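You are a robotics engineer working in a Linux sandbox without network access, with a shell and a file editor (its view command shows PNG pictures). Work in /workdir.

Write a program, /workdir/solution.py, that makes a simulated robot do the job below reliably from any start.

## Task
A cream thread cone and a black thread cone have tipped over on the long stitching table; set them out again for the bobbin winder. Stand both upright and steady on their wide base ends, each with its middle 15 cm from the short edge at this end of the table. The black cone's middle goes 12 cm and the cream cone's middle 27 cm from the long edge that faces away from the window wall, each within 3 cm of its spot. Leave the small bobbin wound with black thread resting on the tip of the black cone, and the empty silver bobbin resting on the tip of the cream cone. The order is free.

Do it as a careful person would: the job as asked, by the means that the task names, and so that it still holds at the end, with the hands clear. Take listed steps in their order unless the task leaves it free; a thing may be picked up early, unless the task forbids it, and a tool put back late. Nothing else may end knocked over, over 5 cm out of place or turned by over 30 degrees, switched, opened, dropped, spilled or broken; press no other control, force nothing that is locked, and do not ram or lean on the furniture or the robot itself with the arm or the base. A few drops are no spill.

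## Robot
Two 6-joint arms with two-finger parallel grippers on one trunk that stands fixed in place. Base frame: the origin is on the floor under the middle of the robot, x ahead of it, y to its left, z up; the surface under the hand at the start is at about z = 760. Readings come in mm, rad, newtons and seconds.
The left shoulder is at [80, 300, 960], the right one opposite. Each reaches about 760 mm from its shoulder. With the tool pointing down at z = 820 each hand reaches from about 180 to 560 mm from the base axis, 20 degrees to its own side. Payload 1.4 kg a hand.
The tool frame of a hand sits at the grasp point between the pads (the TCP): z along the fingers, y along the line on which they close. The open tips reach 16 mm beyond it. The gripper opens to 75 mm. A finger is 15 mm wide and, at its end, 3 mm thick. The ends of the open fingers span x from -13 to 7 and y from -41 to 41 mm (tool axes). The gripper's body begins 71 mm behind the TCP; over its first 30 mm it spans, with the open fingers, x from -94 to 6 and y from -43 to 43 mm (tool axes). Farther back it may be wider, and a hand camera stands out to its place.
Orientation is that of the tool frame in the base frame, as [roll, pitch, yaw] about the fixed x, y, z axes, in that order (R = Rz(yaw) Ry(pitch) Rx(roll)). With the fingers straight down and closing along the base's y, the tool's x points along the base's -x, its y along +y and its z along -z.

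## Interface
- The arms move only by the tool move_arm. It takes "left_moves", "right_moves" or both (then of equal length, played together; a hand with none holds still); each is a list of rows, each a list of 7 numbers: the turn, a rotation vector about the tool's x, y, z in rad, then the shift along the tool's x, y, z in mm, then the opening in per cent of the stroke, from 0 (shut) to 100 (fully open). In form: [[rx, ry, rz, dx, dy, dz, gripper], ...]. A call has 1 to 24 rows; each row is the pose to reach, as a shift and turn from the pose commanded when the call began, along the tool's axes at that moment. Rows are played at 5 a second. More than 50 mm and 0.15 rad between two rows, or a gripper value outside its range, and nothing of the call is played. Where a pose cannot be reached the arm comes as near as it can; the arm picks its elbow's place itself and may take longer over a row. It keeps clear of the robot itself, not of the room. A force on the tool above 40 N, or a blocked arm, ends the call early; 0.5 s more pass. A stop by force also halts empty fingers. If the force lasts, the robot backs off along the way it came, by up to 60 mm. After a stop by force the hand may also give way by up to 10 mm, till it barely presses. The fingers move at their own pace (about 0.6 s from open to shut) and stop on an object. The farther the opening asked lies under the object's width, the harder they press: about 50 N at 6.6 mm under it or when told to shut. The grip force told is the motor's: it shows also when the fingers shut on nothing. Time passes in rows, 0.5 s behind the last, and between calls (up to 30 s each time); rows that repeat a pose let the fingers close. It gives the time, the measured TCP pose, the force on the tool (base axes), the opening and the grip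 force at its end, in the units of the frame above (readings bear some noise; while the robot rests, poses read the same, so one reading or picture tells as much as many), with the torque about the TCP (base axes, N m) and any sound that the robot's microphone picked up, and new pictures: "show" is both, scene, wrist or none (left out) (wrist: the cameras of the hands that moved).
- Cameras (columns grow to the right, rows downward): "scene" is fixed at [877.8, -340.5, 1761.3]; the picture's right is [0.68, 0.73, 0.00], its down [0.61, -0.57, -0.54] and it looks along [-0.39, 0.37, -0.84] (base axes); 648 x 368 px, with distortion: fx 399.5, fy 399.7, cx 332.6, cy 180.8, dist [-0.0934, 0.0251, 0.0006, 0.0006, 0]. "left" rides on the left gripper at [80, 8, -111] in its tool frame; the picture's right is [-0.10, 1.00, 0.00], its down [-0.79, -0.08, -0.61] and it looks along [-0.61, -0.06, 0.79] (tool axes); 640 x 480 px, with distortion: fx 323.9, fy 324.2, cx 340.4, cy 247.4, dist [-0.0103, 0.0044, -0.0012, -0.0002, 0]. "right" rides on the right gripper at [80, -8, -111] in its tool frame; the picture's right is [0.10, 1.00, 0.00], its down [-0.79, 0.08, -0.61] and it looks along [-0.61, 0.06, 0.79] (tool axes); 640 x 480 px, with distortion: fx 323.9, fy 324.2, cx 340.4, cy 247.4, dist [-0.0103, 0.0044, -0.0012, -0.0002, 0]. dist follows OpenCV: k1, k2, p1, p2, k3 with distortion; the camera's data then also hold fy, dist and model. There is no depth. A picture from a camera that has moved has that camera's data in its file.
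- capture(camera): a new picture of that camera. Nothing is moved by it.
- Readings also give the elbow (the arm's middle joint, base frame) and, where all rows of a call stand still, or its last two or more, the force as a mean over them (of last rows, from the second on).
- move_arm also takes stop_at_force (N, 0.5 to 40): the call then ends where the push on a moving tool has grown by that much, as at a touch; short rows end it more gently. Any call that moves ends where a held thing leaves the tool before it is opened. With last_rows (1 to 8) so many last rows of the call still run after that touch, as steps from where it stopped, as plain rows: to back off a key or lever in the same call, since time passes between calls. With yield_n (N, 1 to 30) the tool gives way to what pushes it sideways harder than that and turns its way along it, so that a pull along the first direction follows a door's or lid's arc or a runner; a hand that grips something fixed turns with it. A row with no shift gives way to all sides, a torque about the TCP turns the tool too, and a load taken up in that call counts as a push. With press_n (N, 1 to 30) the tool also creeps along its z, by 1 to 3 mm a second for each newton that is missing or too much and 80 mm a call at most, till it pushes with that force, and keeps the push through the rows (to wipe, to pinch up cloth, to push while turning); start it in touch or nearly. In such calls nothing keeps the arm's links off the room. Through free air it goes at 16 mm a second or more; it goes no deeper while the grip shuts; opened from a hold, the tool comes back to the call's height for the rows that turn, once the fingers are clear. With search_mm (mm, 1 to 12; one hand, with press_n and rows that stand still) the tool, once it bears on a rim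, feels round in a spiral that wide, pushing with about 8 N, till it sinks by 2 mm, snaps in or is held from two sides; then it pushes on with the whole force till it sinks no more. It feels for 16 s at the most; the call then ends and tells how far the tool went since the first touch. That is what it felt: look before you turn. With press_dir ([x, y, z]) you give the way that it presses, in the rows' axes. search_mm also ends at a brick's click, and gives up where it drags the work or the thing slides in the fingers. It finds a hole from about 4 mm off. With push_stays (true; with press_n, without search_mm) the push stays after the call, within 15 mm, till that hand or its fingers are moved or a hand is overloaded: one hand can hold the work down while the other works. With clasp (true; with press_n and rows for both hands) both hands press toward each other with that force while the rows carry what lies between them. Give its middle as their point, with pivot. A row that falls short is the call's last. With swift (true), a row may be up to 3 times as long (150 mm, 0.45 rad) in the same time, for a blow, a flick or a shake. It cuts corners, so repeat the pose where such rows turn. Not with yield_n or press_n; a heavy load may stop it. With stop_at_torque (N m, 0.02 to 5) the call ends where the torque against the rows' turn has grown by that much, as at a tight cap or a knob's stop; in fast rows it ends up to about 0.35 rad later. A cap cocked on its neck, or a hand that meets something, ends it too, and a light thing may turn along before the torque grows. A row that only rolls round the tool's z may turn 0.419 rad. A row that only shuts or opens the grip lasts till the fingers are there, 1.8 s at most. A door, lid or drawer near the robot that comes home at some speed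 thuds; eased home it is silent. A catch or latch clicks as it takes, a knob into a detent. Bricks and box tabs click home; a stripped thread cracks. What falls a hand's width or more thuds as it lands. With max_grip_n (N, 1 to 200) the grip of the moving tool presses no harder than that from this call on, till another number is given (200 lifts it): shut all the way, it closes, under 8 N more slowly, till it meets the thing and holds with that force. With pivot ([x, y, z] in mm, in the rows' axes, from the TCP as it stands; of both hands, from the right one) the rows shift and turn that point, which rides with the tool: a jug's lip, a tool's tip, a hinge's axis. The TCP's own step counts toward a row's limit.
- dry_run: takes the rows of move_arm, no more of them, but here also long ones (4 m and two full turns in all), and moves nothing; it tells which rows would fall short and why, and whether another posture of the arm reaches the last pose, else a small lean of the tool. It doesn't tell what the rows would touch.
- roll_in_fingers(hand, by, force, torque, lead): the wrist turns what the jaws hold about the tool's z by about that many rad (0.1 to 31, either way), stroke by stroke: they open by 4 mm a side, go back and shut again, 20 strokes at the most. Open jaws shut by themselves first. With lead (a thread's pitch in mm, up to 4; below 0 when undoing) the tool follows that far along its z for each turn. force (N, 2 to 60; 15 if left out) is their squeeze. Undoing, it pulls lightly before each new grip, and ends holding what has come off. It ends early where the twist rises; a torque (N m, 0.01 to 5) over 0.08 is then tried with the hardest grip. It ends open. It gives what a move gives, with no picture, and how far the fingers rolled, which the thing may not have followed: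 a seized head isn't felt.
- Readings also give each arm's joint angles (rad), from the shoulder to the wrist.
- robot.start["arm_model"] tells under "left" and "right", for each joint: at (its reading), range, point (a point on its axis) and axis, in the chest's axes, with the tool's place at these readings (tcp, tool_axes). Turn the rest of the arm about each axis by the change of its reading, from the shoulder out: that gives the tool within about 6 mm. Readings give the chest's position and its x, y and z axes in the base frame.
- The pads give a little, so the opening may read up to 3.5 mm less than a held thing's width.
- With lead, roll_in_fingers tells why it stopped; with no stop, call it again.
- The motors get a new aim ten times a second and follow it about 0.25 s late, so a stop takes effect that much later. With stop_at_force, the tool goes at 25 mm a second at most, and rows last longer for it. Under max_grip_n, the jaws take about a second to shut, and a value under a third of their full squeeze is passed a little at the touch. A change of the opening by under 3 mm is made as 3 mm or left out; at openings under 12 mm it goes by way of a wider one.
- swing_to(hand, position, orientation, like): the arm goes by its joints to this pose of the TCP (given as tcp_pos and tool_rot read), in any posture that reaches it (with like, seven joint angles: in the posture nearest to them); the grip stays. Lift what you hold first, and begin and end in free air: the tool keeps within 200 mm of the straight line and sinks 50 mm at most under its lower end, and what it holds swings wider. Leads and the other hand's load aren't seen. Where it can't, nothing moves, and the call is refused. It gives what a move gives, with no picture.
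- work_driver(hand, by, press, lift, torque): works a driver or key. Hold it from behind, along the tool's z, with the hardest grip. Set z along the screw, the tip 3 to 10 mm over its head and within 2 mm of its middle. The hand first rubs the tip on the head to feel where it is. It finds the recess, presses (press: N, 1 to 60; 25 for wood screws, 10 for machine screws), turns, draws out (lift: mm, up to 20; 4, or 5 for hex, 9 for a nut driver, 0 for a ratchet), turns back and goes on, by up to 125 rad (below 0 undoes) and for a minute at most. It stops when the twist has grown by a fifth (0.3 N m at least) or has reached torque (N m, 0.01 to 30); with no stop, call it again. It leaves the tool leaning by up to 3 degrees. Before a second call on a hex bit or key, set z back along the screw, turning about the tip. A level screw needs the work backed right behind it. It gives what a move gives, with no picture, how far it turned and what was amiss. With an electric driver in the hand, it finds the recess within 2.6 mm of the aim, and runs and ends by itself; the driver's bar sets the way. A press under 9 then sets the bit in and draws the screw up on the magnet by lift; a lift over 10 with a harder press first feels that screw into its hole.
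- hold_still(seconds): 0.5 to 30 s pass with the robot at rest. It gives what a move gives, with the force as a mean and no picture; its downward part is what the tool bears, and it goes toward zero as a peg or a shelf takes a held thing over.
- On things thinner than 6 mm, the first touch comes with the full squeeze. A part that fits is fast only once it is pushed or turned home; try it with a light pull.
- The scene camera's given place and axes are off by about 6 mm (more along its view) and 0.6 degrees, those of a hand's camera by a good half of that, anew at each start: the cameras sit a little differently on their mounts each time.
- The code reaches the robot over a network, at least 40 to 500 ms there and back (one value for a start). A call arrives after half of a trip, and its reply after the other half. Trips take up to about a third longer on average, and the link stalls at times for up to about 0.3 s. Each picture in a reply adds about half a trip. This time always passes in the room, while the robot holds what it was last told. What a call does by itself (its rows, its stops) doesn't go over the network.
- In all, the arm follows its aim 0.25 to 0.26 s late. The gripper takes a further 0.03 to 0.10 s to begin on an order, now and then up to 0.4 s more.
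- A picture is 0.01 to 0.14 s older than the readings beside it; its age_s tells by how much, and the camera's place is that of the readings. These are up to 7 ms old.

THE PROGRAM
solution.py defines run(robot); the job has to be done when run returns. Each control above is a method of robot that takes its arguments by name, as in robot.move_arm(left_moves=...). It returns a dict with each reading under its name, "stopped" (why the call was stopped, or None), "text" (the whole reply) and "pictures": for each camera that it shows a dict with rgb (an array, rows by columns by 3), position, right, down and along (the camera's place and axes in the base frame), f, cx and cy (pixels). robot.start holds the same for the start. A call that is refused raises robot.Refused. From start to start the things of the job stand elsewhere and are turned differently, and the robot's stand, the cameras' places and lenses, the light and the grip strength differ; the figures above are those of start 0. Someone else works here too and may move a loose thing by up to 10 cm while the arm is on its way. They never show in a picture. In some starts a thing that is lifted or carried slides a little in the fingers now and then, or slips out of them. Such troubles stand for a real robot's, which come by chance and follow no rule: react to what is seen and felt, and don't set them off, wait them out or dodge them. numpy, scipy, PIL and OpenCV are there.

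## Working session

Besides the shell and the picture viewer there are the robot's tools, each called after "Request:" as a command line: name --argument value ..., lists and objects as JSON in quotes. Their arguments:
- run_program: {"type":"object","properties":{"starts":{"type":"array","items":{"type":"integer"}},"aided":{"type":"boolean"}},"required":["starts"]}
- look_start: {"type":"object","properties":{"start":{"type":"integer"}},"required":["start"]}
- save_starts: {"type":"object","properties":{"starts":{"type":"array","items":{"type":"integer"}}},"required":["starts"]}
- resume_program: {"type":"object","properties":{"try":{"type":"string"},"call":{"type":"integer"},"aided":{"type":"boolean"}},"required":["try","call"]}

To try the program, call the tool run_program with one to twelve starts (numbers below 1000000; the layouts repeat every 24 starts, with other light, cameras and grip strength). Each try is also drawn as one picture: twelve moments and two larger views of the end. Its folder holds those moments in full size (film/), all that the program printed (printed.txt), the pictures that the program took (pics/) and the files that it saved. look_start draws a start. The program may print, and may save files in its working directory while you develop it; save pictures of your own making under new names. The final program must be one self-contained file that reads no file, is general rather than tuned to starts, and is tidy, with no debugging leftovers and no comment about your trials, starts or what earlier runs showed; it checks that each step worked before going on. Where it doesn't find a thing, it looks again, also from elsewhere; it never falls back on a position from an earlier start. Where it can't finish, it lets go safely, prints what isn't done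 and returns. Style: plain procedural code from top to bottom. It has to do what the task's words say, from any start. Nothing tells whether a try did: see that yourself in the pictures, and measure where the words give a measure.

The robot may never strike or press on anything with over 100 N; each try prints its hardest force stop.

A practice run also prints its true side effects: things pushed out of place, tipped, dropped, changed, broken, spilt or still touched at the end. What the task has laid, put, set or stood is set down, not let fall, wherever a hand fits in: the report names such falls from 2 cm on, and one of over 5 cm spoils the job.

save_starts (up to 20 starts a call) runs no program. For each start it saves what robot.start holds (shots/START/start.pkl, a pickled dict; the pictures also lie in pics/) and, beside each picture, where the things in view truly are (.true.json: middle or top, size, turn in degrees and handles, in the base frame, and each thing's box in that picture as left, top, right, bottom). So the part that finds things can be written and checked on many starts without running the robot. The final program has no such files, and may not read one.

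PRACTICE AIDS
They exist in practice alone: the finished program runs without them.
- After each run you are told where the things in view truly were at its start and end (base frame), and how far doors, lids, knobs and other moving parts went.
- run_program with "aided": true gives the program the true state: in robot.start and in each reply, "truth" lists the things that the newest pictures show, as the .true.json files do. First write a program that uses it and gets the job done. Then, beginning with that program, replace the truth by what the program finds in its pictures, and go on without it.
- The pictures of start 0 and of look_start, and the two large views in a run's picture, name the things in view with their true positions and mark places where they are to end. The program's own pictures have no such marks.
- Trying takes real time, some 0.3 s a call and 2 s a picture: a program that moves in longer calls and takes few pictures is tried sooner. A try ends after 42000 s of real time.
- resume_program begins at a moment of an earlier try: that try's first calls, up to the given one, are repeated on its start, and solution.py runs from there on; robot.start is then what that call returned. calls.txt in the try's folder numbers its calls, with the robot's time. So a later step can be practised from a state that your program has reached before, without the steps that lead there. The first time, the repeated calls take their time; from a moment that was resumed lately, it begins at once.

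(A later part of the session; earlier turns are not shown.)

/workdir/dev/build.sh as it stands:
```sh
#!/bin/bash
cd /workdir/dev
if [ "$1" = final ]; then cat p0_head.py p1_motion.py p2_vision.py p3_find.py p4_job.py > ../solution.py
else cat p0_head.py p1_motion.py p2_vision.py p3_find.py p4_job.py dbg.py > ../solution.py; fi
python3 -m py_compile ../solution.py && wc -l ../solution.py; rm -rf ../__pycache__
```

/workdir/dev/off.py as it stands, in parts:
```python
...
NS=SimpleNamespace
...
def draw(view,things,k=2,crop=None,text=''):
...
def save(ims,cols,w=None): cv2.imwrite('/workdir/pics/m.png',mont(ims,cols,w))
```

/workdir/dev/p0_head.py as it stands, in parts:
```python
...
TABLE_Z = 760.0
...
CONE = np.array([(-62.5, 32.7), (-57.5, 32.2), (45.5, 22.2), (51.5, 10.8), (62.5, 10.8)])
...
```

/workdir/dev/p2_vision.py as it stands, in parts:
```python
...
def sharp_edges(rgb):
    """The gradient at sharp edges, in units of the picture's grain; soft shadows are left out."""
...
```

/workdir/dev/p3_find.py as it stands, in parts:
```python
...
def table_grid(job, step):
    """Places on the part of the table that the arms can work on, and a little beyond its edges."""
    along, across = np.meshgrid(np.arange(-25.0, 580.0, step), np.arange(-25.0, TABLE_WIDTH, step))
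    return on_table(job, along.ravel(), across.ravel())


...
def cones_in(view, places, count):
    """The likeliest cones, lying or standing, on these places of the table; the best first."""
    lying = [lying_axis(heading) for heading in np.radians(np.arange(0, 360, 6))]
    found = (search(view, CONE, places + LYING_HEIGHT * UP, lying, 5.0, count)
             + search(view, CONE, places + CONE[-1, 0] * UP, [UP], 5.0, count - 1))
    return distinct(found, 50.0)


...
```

Request:
run_program --starts '[13]' --aided true

```text
start 13: the program crashed; ended at 62 s after 12 calls; force stops 0; side effects: none; picture: runs/009_start13/film.png
truly, at the start (base frame, mm): thread cone middle [633.0, -50.0, 787.0], turned -90.0 degrees; thread cone middle [634.0, 65.0, 787.0], turned -90.0 degrees; empty bobbin middle [562.0, -249.0, 766.0], turned -88.0 degrees; bobbin middle [319.0, 82.0, 765.0], turned 86.0 degrees
truly, at the end (base frame, mm): thread cone middle [633.0, -50.0, 787.0], turned -90.0 degrees; third stitching row table top top [2450.0, -150.0, 760.0], turned -180.0 degrees; thread cone middle [634.0, 65.0, 787.0], turned -90.0 degrees; empty bobbin middle [562.0, -249.0, 766.0], turned -88.0 degrees; bobbin middle [319.0, 82.0, 765.0], turned 86.0 degrees
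Traceback (most recent call last):
  File "solution.py", line 1441, in run
    _run(robot)
    ~~~~^^^^^^^
  File "solution.py", line 1339, in run
    try_to(job, survey)
    ~~~~~~^^^^^^^^^^^^^
  File "solution.py", line 1319, in try_to
    step(job, *arguments)
    ~~~~^^^^^^^^^^^^^^^^^
  File "solution.py", line 904, in survey
    view = look_at(job, spot(job, name) * [1, 1, 0] + TABLE_Z * UP, side * SIDE[hand], [hand], 220.0)
  File "solution.py", line 897, in look_at
    return look(job, hand)
  File "solution.py", line 1419, in look
    log(f"  LOOK {_D.n} {camera} {tag}", "TRUE " + "; ".join(f"{t['name'][:6]} {t['centre']} {t['tilt']}" for t in got["r"]["truth"]) if got["r"].get("truth") else "")
                                                   ~~~~~~~~~^^^^^^^^^^^^^^^^^^^^^^^^^^^^^^^^^^^^^^^^^^^^^^^^^^^^^^^^^^^^^^^^^^^^^^^^^
  File "solution.py", line 1419, in <genexpr>
    log(f"  LOOK {_D.n} {camera} {tag}", "TRUE " + "; ".join(f"{t['name'][:6]} {t['centre']} {t['tilt']}" for t in got["r"]["truth"]) if got["r"].get("truth") else "")
                                                                                ~^^^^^^^^^^
KeyError: 'centre'
```

```bash
cd /workdir/dev; sed -i "s/for t in got\[\"r\"\]\[\"truth\"\])/for t in got[\"r\"][\"truth\"] if \"centre\" in t and ('cone' in t['name'] or 'bobbin' in t['name']))/" dbg.py; wc -l p*.py; ./build.sh; cat ../runs/009_start13/log.txt | cut -c1-250
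```

```text
   56 p0_head.py
  343 p1_motion.py
  285 p2_vision.py
  278 p3_find.py
  386 p4_job.py
 1348 total
1443 ../solution.py
[2|13]       mv left 9 at [248.4 299.5 939.3] defl [ 1.9  0.4 -0.9] F [0.9, -0.6, 0.2] op 75.0 0.1 
[5|25]       mv right 9 at [ 248.1 -300.2  939.3] defl [ 1.6 -0.6 -0.9] F [3.1, 0.4, 0.6] op 75.0 0.0 
[5|27]   LOOK 0 scene find_table TRUE thread [633.0, -50.0, 787.0] 96; thread [634.0, 65.0, 787.0] 96; empty  [562.0, -249.0, 766.0] 0; bobbin [319.0, 82.0, 765.0] 0
[5|28] table_in -> (array([253. , 149.3, 760. ]), np.float64(-0.0224091092967813))
[10|50]       mv left 14 at [353.   58.  979.3] defl [-1.2  2.   0.7] F [-4.1, 3.5, -2.4] op 75.0 0.0 
[10|53]   LOOK 1 left survey TRUE thread [633.0, -50.0, 787.0] 96; thread [634.0, 65.0, 787.0] 96; empty  [562.0, -249.0, 766.0] 0; bobbin [319.0, 82.0, 765.0] 0
[10|64] cones_in -> (0.63 [628.  -72.7 787.5] ax [-100    4   -9])cream (0.50 [ 769.  -378.6  789.5] ax [ 87 -47 -12])None (0.42 [ 785.7 -329.7  820.5] ax [  0   1 100])None
[10|65] bobbins_in -> (0.42 [801.4 -94.9 770.5] ax [ -1   0 100])w3.52 (0.37 [ 829.  -107.4  769. ] ax [  0   1 100])w0.33 (0.32 [694.5 -31.6 771.2] ax [  1   1 100])w1.00
[10|66] sight -> None
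[10|66] take_in -> (['cream', 'empty'], 'clutter', 5, 'mounts', {'left': 0, 'right': 0})
[25|131]       mv left 8 at [343.8  28.8 979.3] defl [-0.6  0.7  1.1] F [-3.4, 4.8, -2.3] op 75.0 0.1 
[25|133]   LOOK 2 left survey TRUE thread [633.0, -50.0, 787.0] 96; thread [634.0, 65.0, 787.0] 96; empty  [562.0, -249.0, 766.0] 0; bobbin [319.0, 82.0, 765.0] 0
[25|144] cones_in -> (0.70 [633.7  43.  781.8] ax [-100    3   -8])black (0.67 [623.9 -70.  786.4] ax [-100    2   -8])cream (0.46 [655.2 -13.2 781.4] ax [ 99  -1 -11])cream (0.34 [602.7  -5.1 815.4] ax [ -5   4 100])black
[25|145] bobbins_in -> (0.50 [819.8 -78.4 759.1] ax [  1   0 100])w4.48 (0.46 [819.2  34.7 771.7] ax [  0   0 100])w0.78 (0.40 [820.6 -31.6 770.2] ax [  1  -1 100])w0.75
[25|146] sight -> None
[25|146] sight -> (0.47 [808.1  34.5 777.2] ax [  0   0 100]) moved [-11.1  -0.2   5.6]
[25|146] take_in -> (['black', 'cream', 'empty', 'wound'], 'clutter', 8, 'mounts', {'left': 0, 'right': 0})
[42|206]       mv left 11 at [361.2  71.2 978.1] defl [ 0.4 -0.8 -3.5] F [2.5, -3.4, 0.6] op 75.0 0.0 
[42|208]   LOOK 3 left survey TRUE thread [633.0, -50.0, 787.0] 96; thread [634.0, 65.0, 787.0] 96; empty  [562.0, -249.0, 766.0] 0; bobbin [319.0, 82.0, 765.0] 0
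[42|220] cones_in -> (0.63 [635.5  43.  787.5] ax [-100    3   -9])black (0.54 [ 759.9 -383.4  788.8] ax [ 76 -63 -15])None (0.38 [636.9 100.5 782.5] ax [100   5  -9])black (0.40 [ 763.3 -279.7  793.5] ax [-34 -94  -9])None (0.37 [797.8 147.5 823.9] 
[42|221] bobbins_in -> (0.43 [593.4 -85.8 765.2] ax [ -1   0 100])w0.90 (0.33 [ 549.4 -249.5  760.8] ax [  3  -1 100])w1.37 (0.32 [706.  108.1 771. ] ax [ -2  -1 100])w0.97
[42|222] sight -> None
[42|222] take_in -> (['black', 'empty'], 'clutter', 5, 'mounts', {'left': 0, 'right': 0})
[58|292]       mv left 13 at [249.  299.8 939.9] defl [ 2.5 -1.6 -0.3] F [1.5, -0.8, 0.4] op 75.0 0.0 
[61|305]       mv right 10 at [ 352.2 -150.   979.2] defl [-2.  -3.1  0.1] F [-2.3, -2.2, -2.4] op 75.0 0.0 
[61|307] END set() {'black': 0, 'cream': 0, 'wound': 0, 'empty': 0}
```

Request:
run_program --starts '[13]' --aided true

```text
start 13: the program ran to its end; ended at 416 s after 141 calls; force stops 0; side effects: none; picture: runs/010_start13/film.png
truly, at the start (base frame, mm): thread cone middle [633.0, -50.0, 787.0], turned -90.0 degrees; thread cone middle [634.0, 65.0, 787.0], turned -90.0 degrees; empty bobbin middle [562.0, -249.0, 766.0], turned -88.0 degrees; bobbin middle [319.0, 82.0, 765.0], turned 86.0 degrees
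truly, at the end (base frame, mm): thread cone middle [402.0, -129.0, 822.0], turned -136.0 degrees; thread cone middle [404.0, 40.0, 822.0], turned -19.0 degrees; empty bobbin middle [395.0, -130.0, 891.0], turned -88.0 degrees; bobbin middle [454.0, -281.0, 765.0], turned 93.0 degrees
Setback: the empty bobbin is not where it was.
Setback: there is no room to take the cream cone.
Setback: the empty bobbin is not where it was.
Setback: the cream cone is not where it was.
Setback: there is no room to take the wound bobbin.
Setback: the empty bobbin is not where it was.
Setback: there is no room to take the wound bobbin.
Setback: there is no room to take the wound bobbin.
Setback: there is no room to take the wound bobbin.
Setback: there is no room to take the wound bobbin.
Setback: there is no room to take the wound bobbin.
Setback: there is no room to take the wound bobbin.
Setback: there is no room to take the wound bobbin.
Not done: the wound bobbin is not in its place.
```

```bash
cd /workdir; grep -v " mv " runs/010_start13/log.txt | sed 's/TRUE.*//' | cut -c1-230 | head -150; tail -1 runs/010_start13/log.txt
```

```text
[5|22]   LOOK 0 scene find_table 
[5|23] table_in -> (array([253. , 149.3, 760. ]), np.float64(-0.019773673970394055))
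[10|40]   LOOK 1 left survey 
[10|50] cones_in -> (0.66 [628.6 -73.5 786.7] ax [-100    3   -8])cream (0.62 [ 763.7 -386.8  785.7] ax [ 81 -57 -16])None (0.45 [ 775.9 -323.6  822.6] ax [  0   2 100])None (0.43 [618.  -11.8 786.6] ax [ 98 -16 -12])black
[10|51] bobbins_in -> (0.48 [ 819.4 -303.4  765.2] ax [  0   0 100])w2.65 (0.44 [798.3 -94.5 771.9] ax [ -1   0 100])w3.54 (0.41 [ 824.1 -100.8  760.2] ax [  0   0 100])w3.35 (0.38 [701.5 105.2 770.5] ax [ -1  -1 100])w0.96
[10|52] sight -> (0.50 [ 814.5 -300.   767.9] ax [  1   0 100]) moved [-4.9  3.4  2.7]
[10|52] sight -> (0.45 [789.5 -90.9 776.7] ax [  0   0 100]) moved [-8.8  3.5  4.8]
[10|52] take_in -> (['cream', 'black', 'empty', 'wound'], 'clutter', 5, 'mounts', {'left': 0, 'right': 0})
[24|119]   LOOK 2 left survey 
[24|128] cones_in -> (0.69 [634.4  42.7 781. ] ax [-100    3   -9])black (0.68 [624.6 -70.7 785.6] ax [-100    3   -8])cream (0.47 [637.8 -12.4 785.8] ax [100  -3  -4])cream
[24|129] bobbins_in -> (0.49 [814.6 -78.3 761.6] ax [  1   0 100])w4.15 (0.47 [819.   34.2 771.6] ax [ -1   0 100])w0.77 (0.43 [812.8 -30.3 773.9] ax [  1  -1 100])w0.82 (0.32 [698.8  85.2 766.6] ax [  0   0 100])w0.97
[24|130] sight -> None
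[24|130] sight -> (0.47 [814.1  34.1 774.1] ax [  0   0 100]) moved [-4.9 -0.1  2.5]
[24|130] take_in -> (['black', 'cream', 'empty', 'wound'], 'clutter', 9, 'mounts', {'left': 0, 'right': 0})
[40|194]   LOOK 3 left survey 
[40|204] cones_in -> (0.60 [634.1  43.2 788.3] ax [-100    4   -8])black (0.56 [ 759.8 -383.7  788.4] ax [ 76 -63 -16])None (0.50 [ 779.2 -305.5  783.9] ax [ 12 -97 -19])None (0.38 [632.7 100.7 785.9] ax [100   4  -8])black (0.38 
[40|205] bobbins_in -> (0.43 [593.2 -85.9 765. ] ax [ -2   0 100])w0.90 (0.41 [324.9  73.5 762.4] ax [  0   0 100])wnan (0.34 [ 547.8 -244.4  761.9] ax [  0   0 100])w1.27 (0.33 [717.3 107.4 766.9] ax [ -1  -1 100])w1.04 (0.30 [58
[40|206] sight -> None
[40|206] take_in -> (['black', 'empty'], 'clutter', 3, 'mounts', {'left': 0, 'right': 0})
[58|282]   LOOK 4 right survey 
[58|292] cones_in -> (0.70 [642.9  61.7 782.6] ax [-99   4 -10])black (0.63 [ 796.6 -302.   811.6] ax [ -2  -1 100])None (0.64 [736.1  87.4 772.3] ax [ 80  54 -27])None (0.55 [775.3  53.4 779.5] ax [ 66  72 -20])cream
[58|293] bobbins_in -> (0.80 [324.6  91.2 762.9] ax [  0  -2 100])w1.65 (0.80 [ 543.8 -250.2  777.2] ax [  1   1 100])w0.93 (0.46 [594.4 -47.3 764. ] ax [  0  -1 100])w0.66 (0.27 [ 803.4 -259.2  763.2] ax [  2   1 100])w0.98
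[58|293] sight -> (0.73 [327.8 108.4 745.8] ax [ -1  -1 100]) moved [  3.1  17.2 -17.1]
[58|294] sight -> (0.80 [ 541.  -249.8  780.1] ax [  2   1 100]) moved [-2.8  0.4  2.9]
[58|294] take_in -> (['black', 'cream', 'empty', 'wound'], 'clutter', 9, 'mounts', {'left': 0, 'right': 1})
[58|294] attend_to === black
[58|294] pick_up === empty ['aside']
[58|294] plan_grasp -> empty ['aside'] right cost -2.28 [325.9 108.  756.7] head 12 lean 15 op 48.0 room 58
[75|371]   LOOK 5 right hover_over 
[75|376] cones_in -> (0.47 [516.4 -76.4 784. ] ax [ 93 -34 -13])None (0.28 [416.1  20.4 818.2] ax [  1  -6 100])cream
[75|378] bobbins_in -> (0.64 [300.9   4.1 766.3] ax [ -3   0 100])w0.15
[75|378] sight -> (0.65 [300.9   4.1 766.3] ax [ -3   0 100]) moved [-0.  0.  0.]
[75|378] take_in -> (['wound'], 'clutter', 0, 'mounts', {'left': 0, 'right': 1})
[75|415]   LOOK 6 right sight_again 
[75|416] sight -> None
[75|416] PRINT Setback: the empty bobbin is not where it was.
[75|416] recover === 
[90|452] attend_to === cream
[90|452] pick_up === cream ['spot']
[90|452] PRINT Setback: there is no room to take the cream cone.
[90|452] recover === 
[90|452] attend_to === black
[90|452] pick_up === wound ['aside']
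[90|452] plan_grasp -> wound ['aside'] right cost -2.26 [299.    4.1 777.2] head -0 lean 15 op 48.0 room 78
[94|474]   LOOK 7 right hover_over 
[94|480] cones_in -> (0.39 [365.1 164.8 787.5] ax [ 99  -2 -14])None (0.38 [322.3  88.7 784.5] ax [97 22 -9])None (0.30 [269.5  25.7 791.4] ax [ -9 -99 -12])cream
[94|482] bobbins_in -> (0.75 [306.4   4.2 765.3] ax [ -4   0 100])w0.69 (0.30 [235.6  18.3 769.9] ax [  0   0 100])w1.04
[94|483] sight -> (0.76 [315.2   5.1 754.6] ax [ -1   0 100]) moved [  8.7   0.9 -10.7]
[94|483] take_in -> (['empty'], 'clutter', 4, 'mounts', {'left': 0, 'right': 2})
[94|528]   LOOK 8 right sight_again 
[94|528] sight -> (0.74 [306.7   4.1 765.1] ax [ -5   0 100]) moved [ 5.8 -0.  -1.2]
[94|528] plan_grasp -> wound ['aside'] right cost -2.18 [304.8   4.1 776. ] head -0 lean 15 op 48.0 room 13
[108|547]   LOOK 9 right sight_again 
[108|547] sight -> (0.76 [308.1   3.1 765.2] ax [  0  -1 100]) moved [ 1.4 -1.   0.1]
[108|547] touch_down === right
[110|563]   LOOK 10 right sight_again 
[110|564] sight -> (0.72 [308.9   2.5 764.8] ax [  0  -1 100]) moved [ 0.8 -0.7 -0.4]
[117|601]   LOOK 11 right check_load 
[117|601] check_load -> (0.00 [-1.3 -0.3 15.4] ax [-26  -1 -97])
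[117|601] put_aside === right
[121|630]   LOOK 12 right check_load 
[121|630] check_load -> (0.00 [-0.6  0.3 15.5] ax [-26  -1 -97])
[121|630] carry -> aside [ 452.5 -280.8  780.3] head 0 lean 15
[121|630] touch_down === right
[126|656] let_go === right
[130|676] pick_up === empty ['aside']
[130|676] plan_grasp -> empty ['aside'] right cost -2.29 [313.3   5.1 765.5] head -0 lean 15 op 48.0 room 67
[134|697]   LOOK 13 right hover_over 
[134|703] cones_in -> (0.65 [ 514.9 -176.3  786.8] ax [ 90 -42 -14])None (0.56 [361.3 161.  790.5] ax [ 93  21 -31])cream (0.42 [418.2 179.6 774. ] ax [ 98   5 -19])None
[134|704] bobbins_in -> 
[134|704] take_in -> (['cream'], 'clutter', 5, 'mounts', {'left': 0, 'right': 5})
[134|740]   LOOK 14 right sight_again 
[134|741] sight -> None
[134|741] PRINT Setback: the empty bobbin is not where it was.
[134|741] recover === 
[149|772] attend_to === cream
[149|772] pick_up === cream ['spot', 'aside']
[149|772] plan_grasp -> cream ['spot', 'aside'] left cost -3.35 [374.2 163.9 789.1] head 13 lean 45 op 75.0 room 27
[152|789]   LOOK 15 left hover_over 
[152|793] cones_in -> (0.64 [497.6  40.6 789.2] ax [ 93 -36 -10])None (0.44 [478.6 -65.1 788.3] ax [ 78 -62  -9])None (0.42 [420.1 164.9 784.2] ax [ 98 -12 -15])None (0.36 [478.5 171.8 817.3] ax [  0   5 100])cream (0.32 [536.2 16
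[152|795] bobbins_in -> (0.30 [552.9 122.9 766.2] ax [  1  -2 100])w2.11 (0.28 [525.4 123.9 768. ] ax [ -2   0 100])w1.26
[152|795] take_in -> ([], 'clutter', 7, 'mounts', {'left': 0, 'right': 6})
[152|820]   LOOK 16 left sight_again 
[152|822] sight -> (0.42 [338.5 186.9 785.1] ax [ 91  22 -35]) moved [-22.8  26.   -5.4]
[152|822] plan_grasp -> cream ['spot', 'aside'] left cost -3.55 [351.2 190.  783.1] head 14 lean 45 op 75.0 room 21
[163|839]   LOOK 17 left hover_over 
[163|843] cones_in -> (0.61 [468.1  51.8 779.9] ax [ 96 -26 -13])None (0.52 [452.  120.6 788.4] ax [ 99   6 -14])None (0.41 [456.3 174.3 812.2] ax [  1  -6 100])cream
[163|845] bobbins_in -> (0.29 [377.6 160.6 766.4] ax [  0   1 100])w0.98 (0.29 [425.4 158.6 762.7] ax [  1   0 100])w0.99 (0.28 [400.5 159.6 764.7] ax [  0  -1 100])w1.01
[163|845] take_in -> ([], 'clutter', 4, 'mounts', {'left': 0, 'right': 6})
[163|872]   LOOK 18 left sight_again 
[163|873] sight -> None
[163|873] PRINT Setback: the cream cone is not where it was.
[163|873] recover === 
[176|902] attend_to === black
[176|902] pick_up === black ['spot', 'aside']
[176|903] plan_grasp -> black ['spot', 'aside'] left cost -3.36 [629.   62.2 784.2] head -2 lean 45 op 75.0 room 22
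[180|925]   LOOK 19 left hover_over 
[180|930] cones_in -> (0.74 [739.9  50.9 786.2] ax [ 98 -17 -13])None (0.68 [731.3 -78.8 791.4] ax [ 88 -46  -9])None (0.54 [ 661.7 -125.2  785.7] ax [ 67 -73 -12])None (0.29 [656.2  63.9 827.9] ax [  4   5 100])black (0.29 [785.7
[180|932] bobbins_in -> (0.45 [758.8  -1.4 762.5] ax [  6   1 100])w0.37 (0.38 [590.9  61.5 768. ] ax [ -7   5 100])w1.00 (0.33 [721.1   5.5 768.8] ax [ -5   3 100])w2.95 (0.34 [731.7 105.9 759.9] ax [  6  -2 100])w1.00
[180|933] sight -> (0.44 [761.7  -2.1 761.4] ax [  6   1 100]) moved [ 2.9 -0.6 -1.1]
[180|933] take_in -> (['wound'], 'clutter', 10, 'mounts', {'left': 0, 'right': 6})
[180|967]   LOOK 20 left sight_again 
[180|969] sight -> (0.65 [639.3  60.9 789.2] ax [-99   3 -10]) moved [-3.6 -0.7  6.6]
[180|969] plan_grasp -> black ['spot', 'aside'] left cost -3.73 [625.3  61.4 790.8] head -2 lean 45 op 75.0 room 29
[194|991]   LOOK 21 left sight_again 
[194|992] sight -> (0.64 [640.3  63.8 789.2] ax [-99   3 -10]) moved [ 1.   2.9 -0. ]
[197|1005]   LOOK 22 left sight_again 
[197|1006] sight -> (0.66 [639.9  64.7 788.2] ax [-99   3 -11]) moved [-0.3  0.9 -1. ]
[203|1041]   LOOK 23 left check_load 
[203|1041] check_load -> (0.00 [-5.  -1.1 13.4] ax [ 77   0 -63])
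[209|1079]   LOOK 24 left check_load 
[209|1079] check_load -> (0.00 [-9.6 -0.4 17.8] ax [ 77   0 -64])
[209|1079] carry -> spot [406.2  35.8 834.9] head 55 lean 51
[209|1079] touch_down === left
[212|1098]   LOOK 25 scene align_with_scene 
[212|1099] align_with_scene -> (True, 'shift', array([-5.9, -6.6,  0. ]), 'corner', array([247.1, 142.7, 760. ]), {'black': array([4.1, 7.7])})
[212|1099] let_go === left
[218|1128] check_cone === black left
[218|1129]   LOOK 26 left check_cone 
[218|1130] sight -> (0.77 [403.2  33.8 830.9] ax [ -3   7 100]) moved [1.8 3.2 7.6]
[223|1155]   LOOK 27 scene align_with_scene 
[223|1155] align_with_scene -> (True, 'shift', array([-1.4, -6.7,  0. ]), 'corner', array([251.5, 142.6, 760. ]), {'black': array([ 1.7, 11.3])})
[223|1155] attend_to === cream
[223|1155] hunt === cream
[226|1171]   LOOK 28 left hunt 
[226|1180] cones_in -> (0.65 [396.8  29.8 824.8] ax [ -1   0 100])black (0.41 [419.2 116.2 783.5] ax [ 99   3 -17])cream (0.38 [653.3 106.6 786.6] ax [ 99   2 -12])None
[226|1181] bobbins_in -> (0.38 [ 547.7 -263.6  764.6] ax [ -1   0 100])w0.82 (0.31 [709.4 109.  765.1] ax [  0   0 100])w1.17 (0.30 [605.4 144.3 766.8] ax [ -1   0 100])w0.99 (0.29 [645.9 142.4 763.6] ax [  0   1 100])w1.01
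[226|1181] take_in -> ([], 'clutter', 7, 'mounts', {'left': 1, 'right': 6})
[239|1236]   LOOK 29 scene scene_hints 
[239|1237] sight -> (0.53 [409.3  29.2 830.8] ax [ -2   5 100]) moved [ 6.1 -4.6 -0.1]
[239|1240] cones_in -> (0.50 [635.6 -56.8 787.3] ax [-99  -5 -10])cream (0.39 [777.4  40.5 786.9] ax [ 99  -9 -10])cream (0.33 [302.7  55.8 787. ] ax [-17 -98 -10])cream (0.32 [663.8  99.  787. ] ax [ 98  15 -11])cream
[248|1278]   LOOK 30 right hunt 
[248|1286] cones_in -> (0.67 [629.8 -48.1 791.9] ax [-100    1   -7])cream (0.64 [ 777.1 -291.7  820. ] ax [ -4  -1 100])None (0.55 [ 774.3 -357.8  777.9] ax [ 86 -48 -17])None (0.40 [747.7  21.3 797.5] ax [37 93 -5])cream
[248|1287] bobbins_in -> (0.51 [822.7 -24.4 764.1] ax [  1  -1 100])w3.46 (0.50 [766.   51.3 771.2] ax [  0  -1 100])w0.78 (0.41 [768.2  19.7 769.2] ax [  1  -1 100])w1.07
[248|1287] sight -> None
[248|1288] sight -> (0.51 [761.4  49.6 774.2] ax [  0  -1 100]) moved [-4.6 -1.7  2.9]
[248|1288] take_in -> (['cream', 'empty', 'wound'], 'clutter', 13, 'mounts', {'left': 1, 'right': 6})
[248|1288] pick_up === cream ['spot', 'aside']
[248|1288] plan_grasp -> cream ['spot', 'aside'] right cost -3.56 [615.8 -48.  793.9] head -0 lean 45 op 75.0 room 32
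[260|1337]   LOOK 31 right hover_over 
[260|1342] cones_in -> (0.75 [748.2 -47.5 789.4] ax [ 99  -1 -12])None (0.60 [ 765.4 -281.4  818.9] ax [  0  -4 100])None (0.44 [ 684.3 -268.4  783.2] ax [ 66 -74 -15])None (0.38 [660.  -50.9 824.4] ax [  3 -14  99])cream
[260|1343] bobbins_in -> (0.40 [713.9   9.8 764.2] ax [  3  -2 100])w1.07 (0.47 [583.5 -45.3 779.8] ax [ -6  -4 100])w0.84 (0.39 [764.6  58.1 764.1] ax [  5  -2 100])w0.29 (0.36 [760.   15.2 764.2] ax [  4  -4 100])w0.33
[260|1344] sight -> None
[260|1344] take_in -> (['empty'], 'clutter', 11, 'mounts', {'left': 1, 'right': 6})
[260|1373]   LOOK 32 right sight_again 
[260|1374] sight -> (0.71 [630.2 -46.6 791.5] ax [-100    0   -8]) moved [ 0.4  1.5 -0.3]
[260|1375] plan_grasp -> cream ['spot', 'aside'] right cost -3.72 [616.2 -46.6 793.4] head -0 lean 45 op 75.0 room 32
[272|1396]   LOOK 33 right sight_again 
[272|1397] sight -> (0.73 [630.9 -49.  789.8] ax [-100    0   -9]) moved [ 0.8 -2.4 -1.7]
[275|1408]   LOOK 34 right sight_again 
[416|2049] END {'black', 'cream', 'empty'} {'black': 3, 'cream': 3, 'wound': 8, 'empty': 2}
```

```bash
cd /workdir/dev; export OMP_NUM_THREADS=1 OPENBLAS_NUM_THREADS=1
cat >> off.py <<'E'
def load(f):
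    d=pickle.load(open(f,'rb'));job=NS(**d['job']);v=NS(**d['view'])
    v.rgb=cv2.imdecode(d['rgb'],1);v.hidden=cv2.imdecode(d['hidden'],0);v.edges=sharp_edges(v.rgb)
    for t in [*job.things.values(),*[l for l in job.load.values() if l]]:
        if len(t.shape)==len(CONE): t.shape=CONE
    T=[t for t in d['truth'] or [] if 'centre' in t and ('cone' in t['name'] or 'bobbin' in t['name'])]
    return job,v,T
def vf(run,n): return glob.glob(f'/workdir/runs/*{run}/v{n:03d}_*')[0]
E
cat > t11.py <<'E'
from off import *
ims=[]
for n in (1,2,4,5,7,13,15,19,31):
    job,v,T=load(vf('010_start13',n))
    P=table_grid(job,5.);P=P[np.linalg.norm(P-v.position,axis=1)<2.2*(v.position[2]-TABLE_Z)+100]
    r=cones_in(v,P,4)
    ims.append(draw(v,r[:4],1,None,f'{n} '+' '.join('%.2f'%t.score for t in r[:4])))
save(ims,3)
E
python3 t11.py
```

```text
(no output)
```

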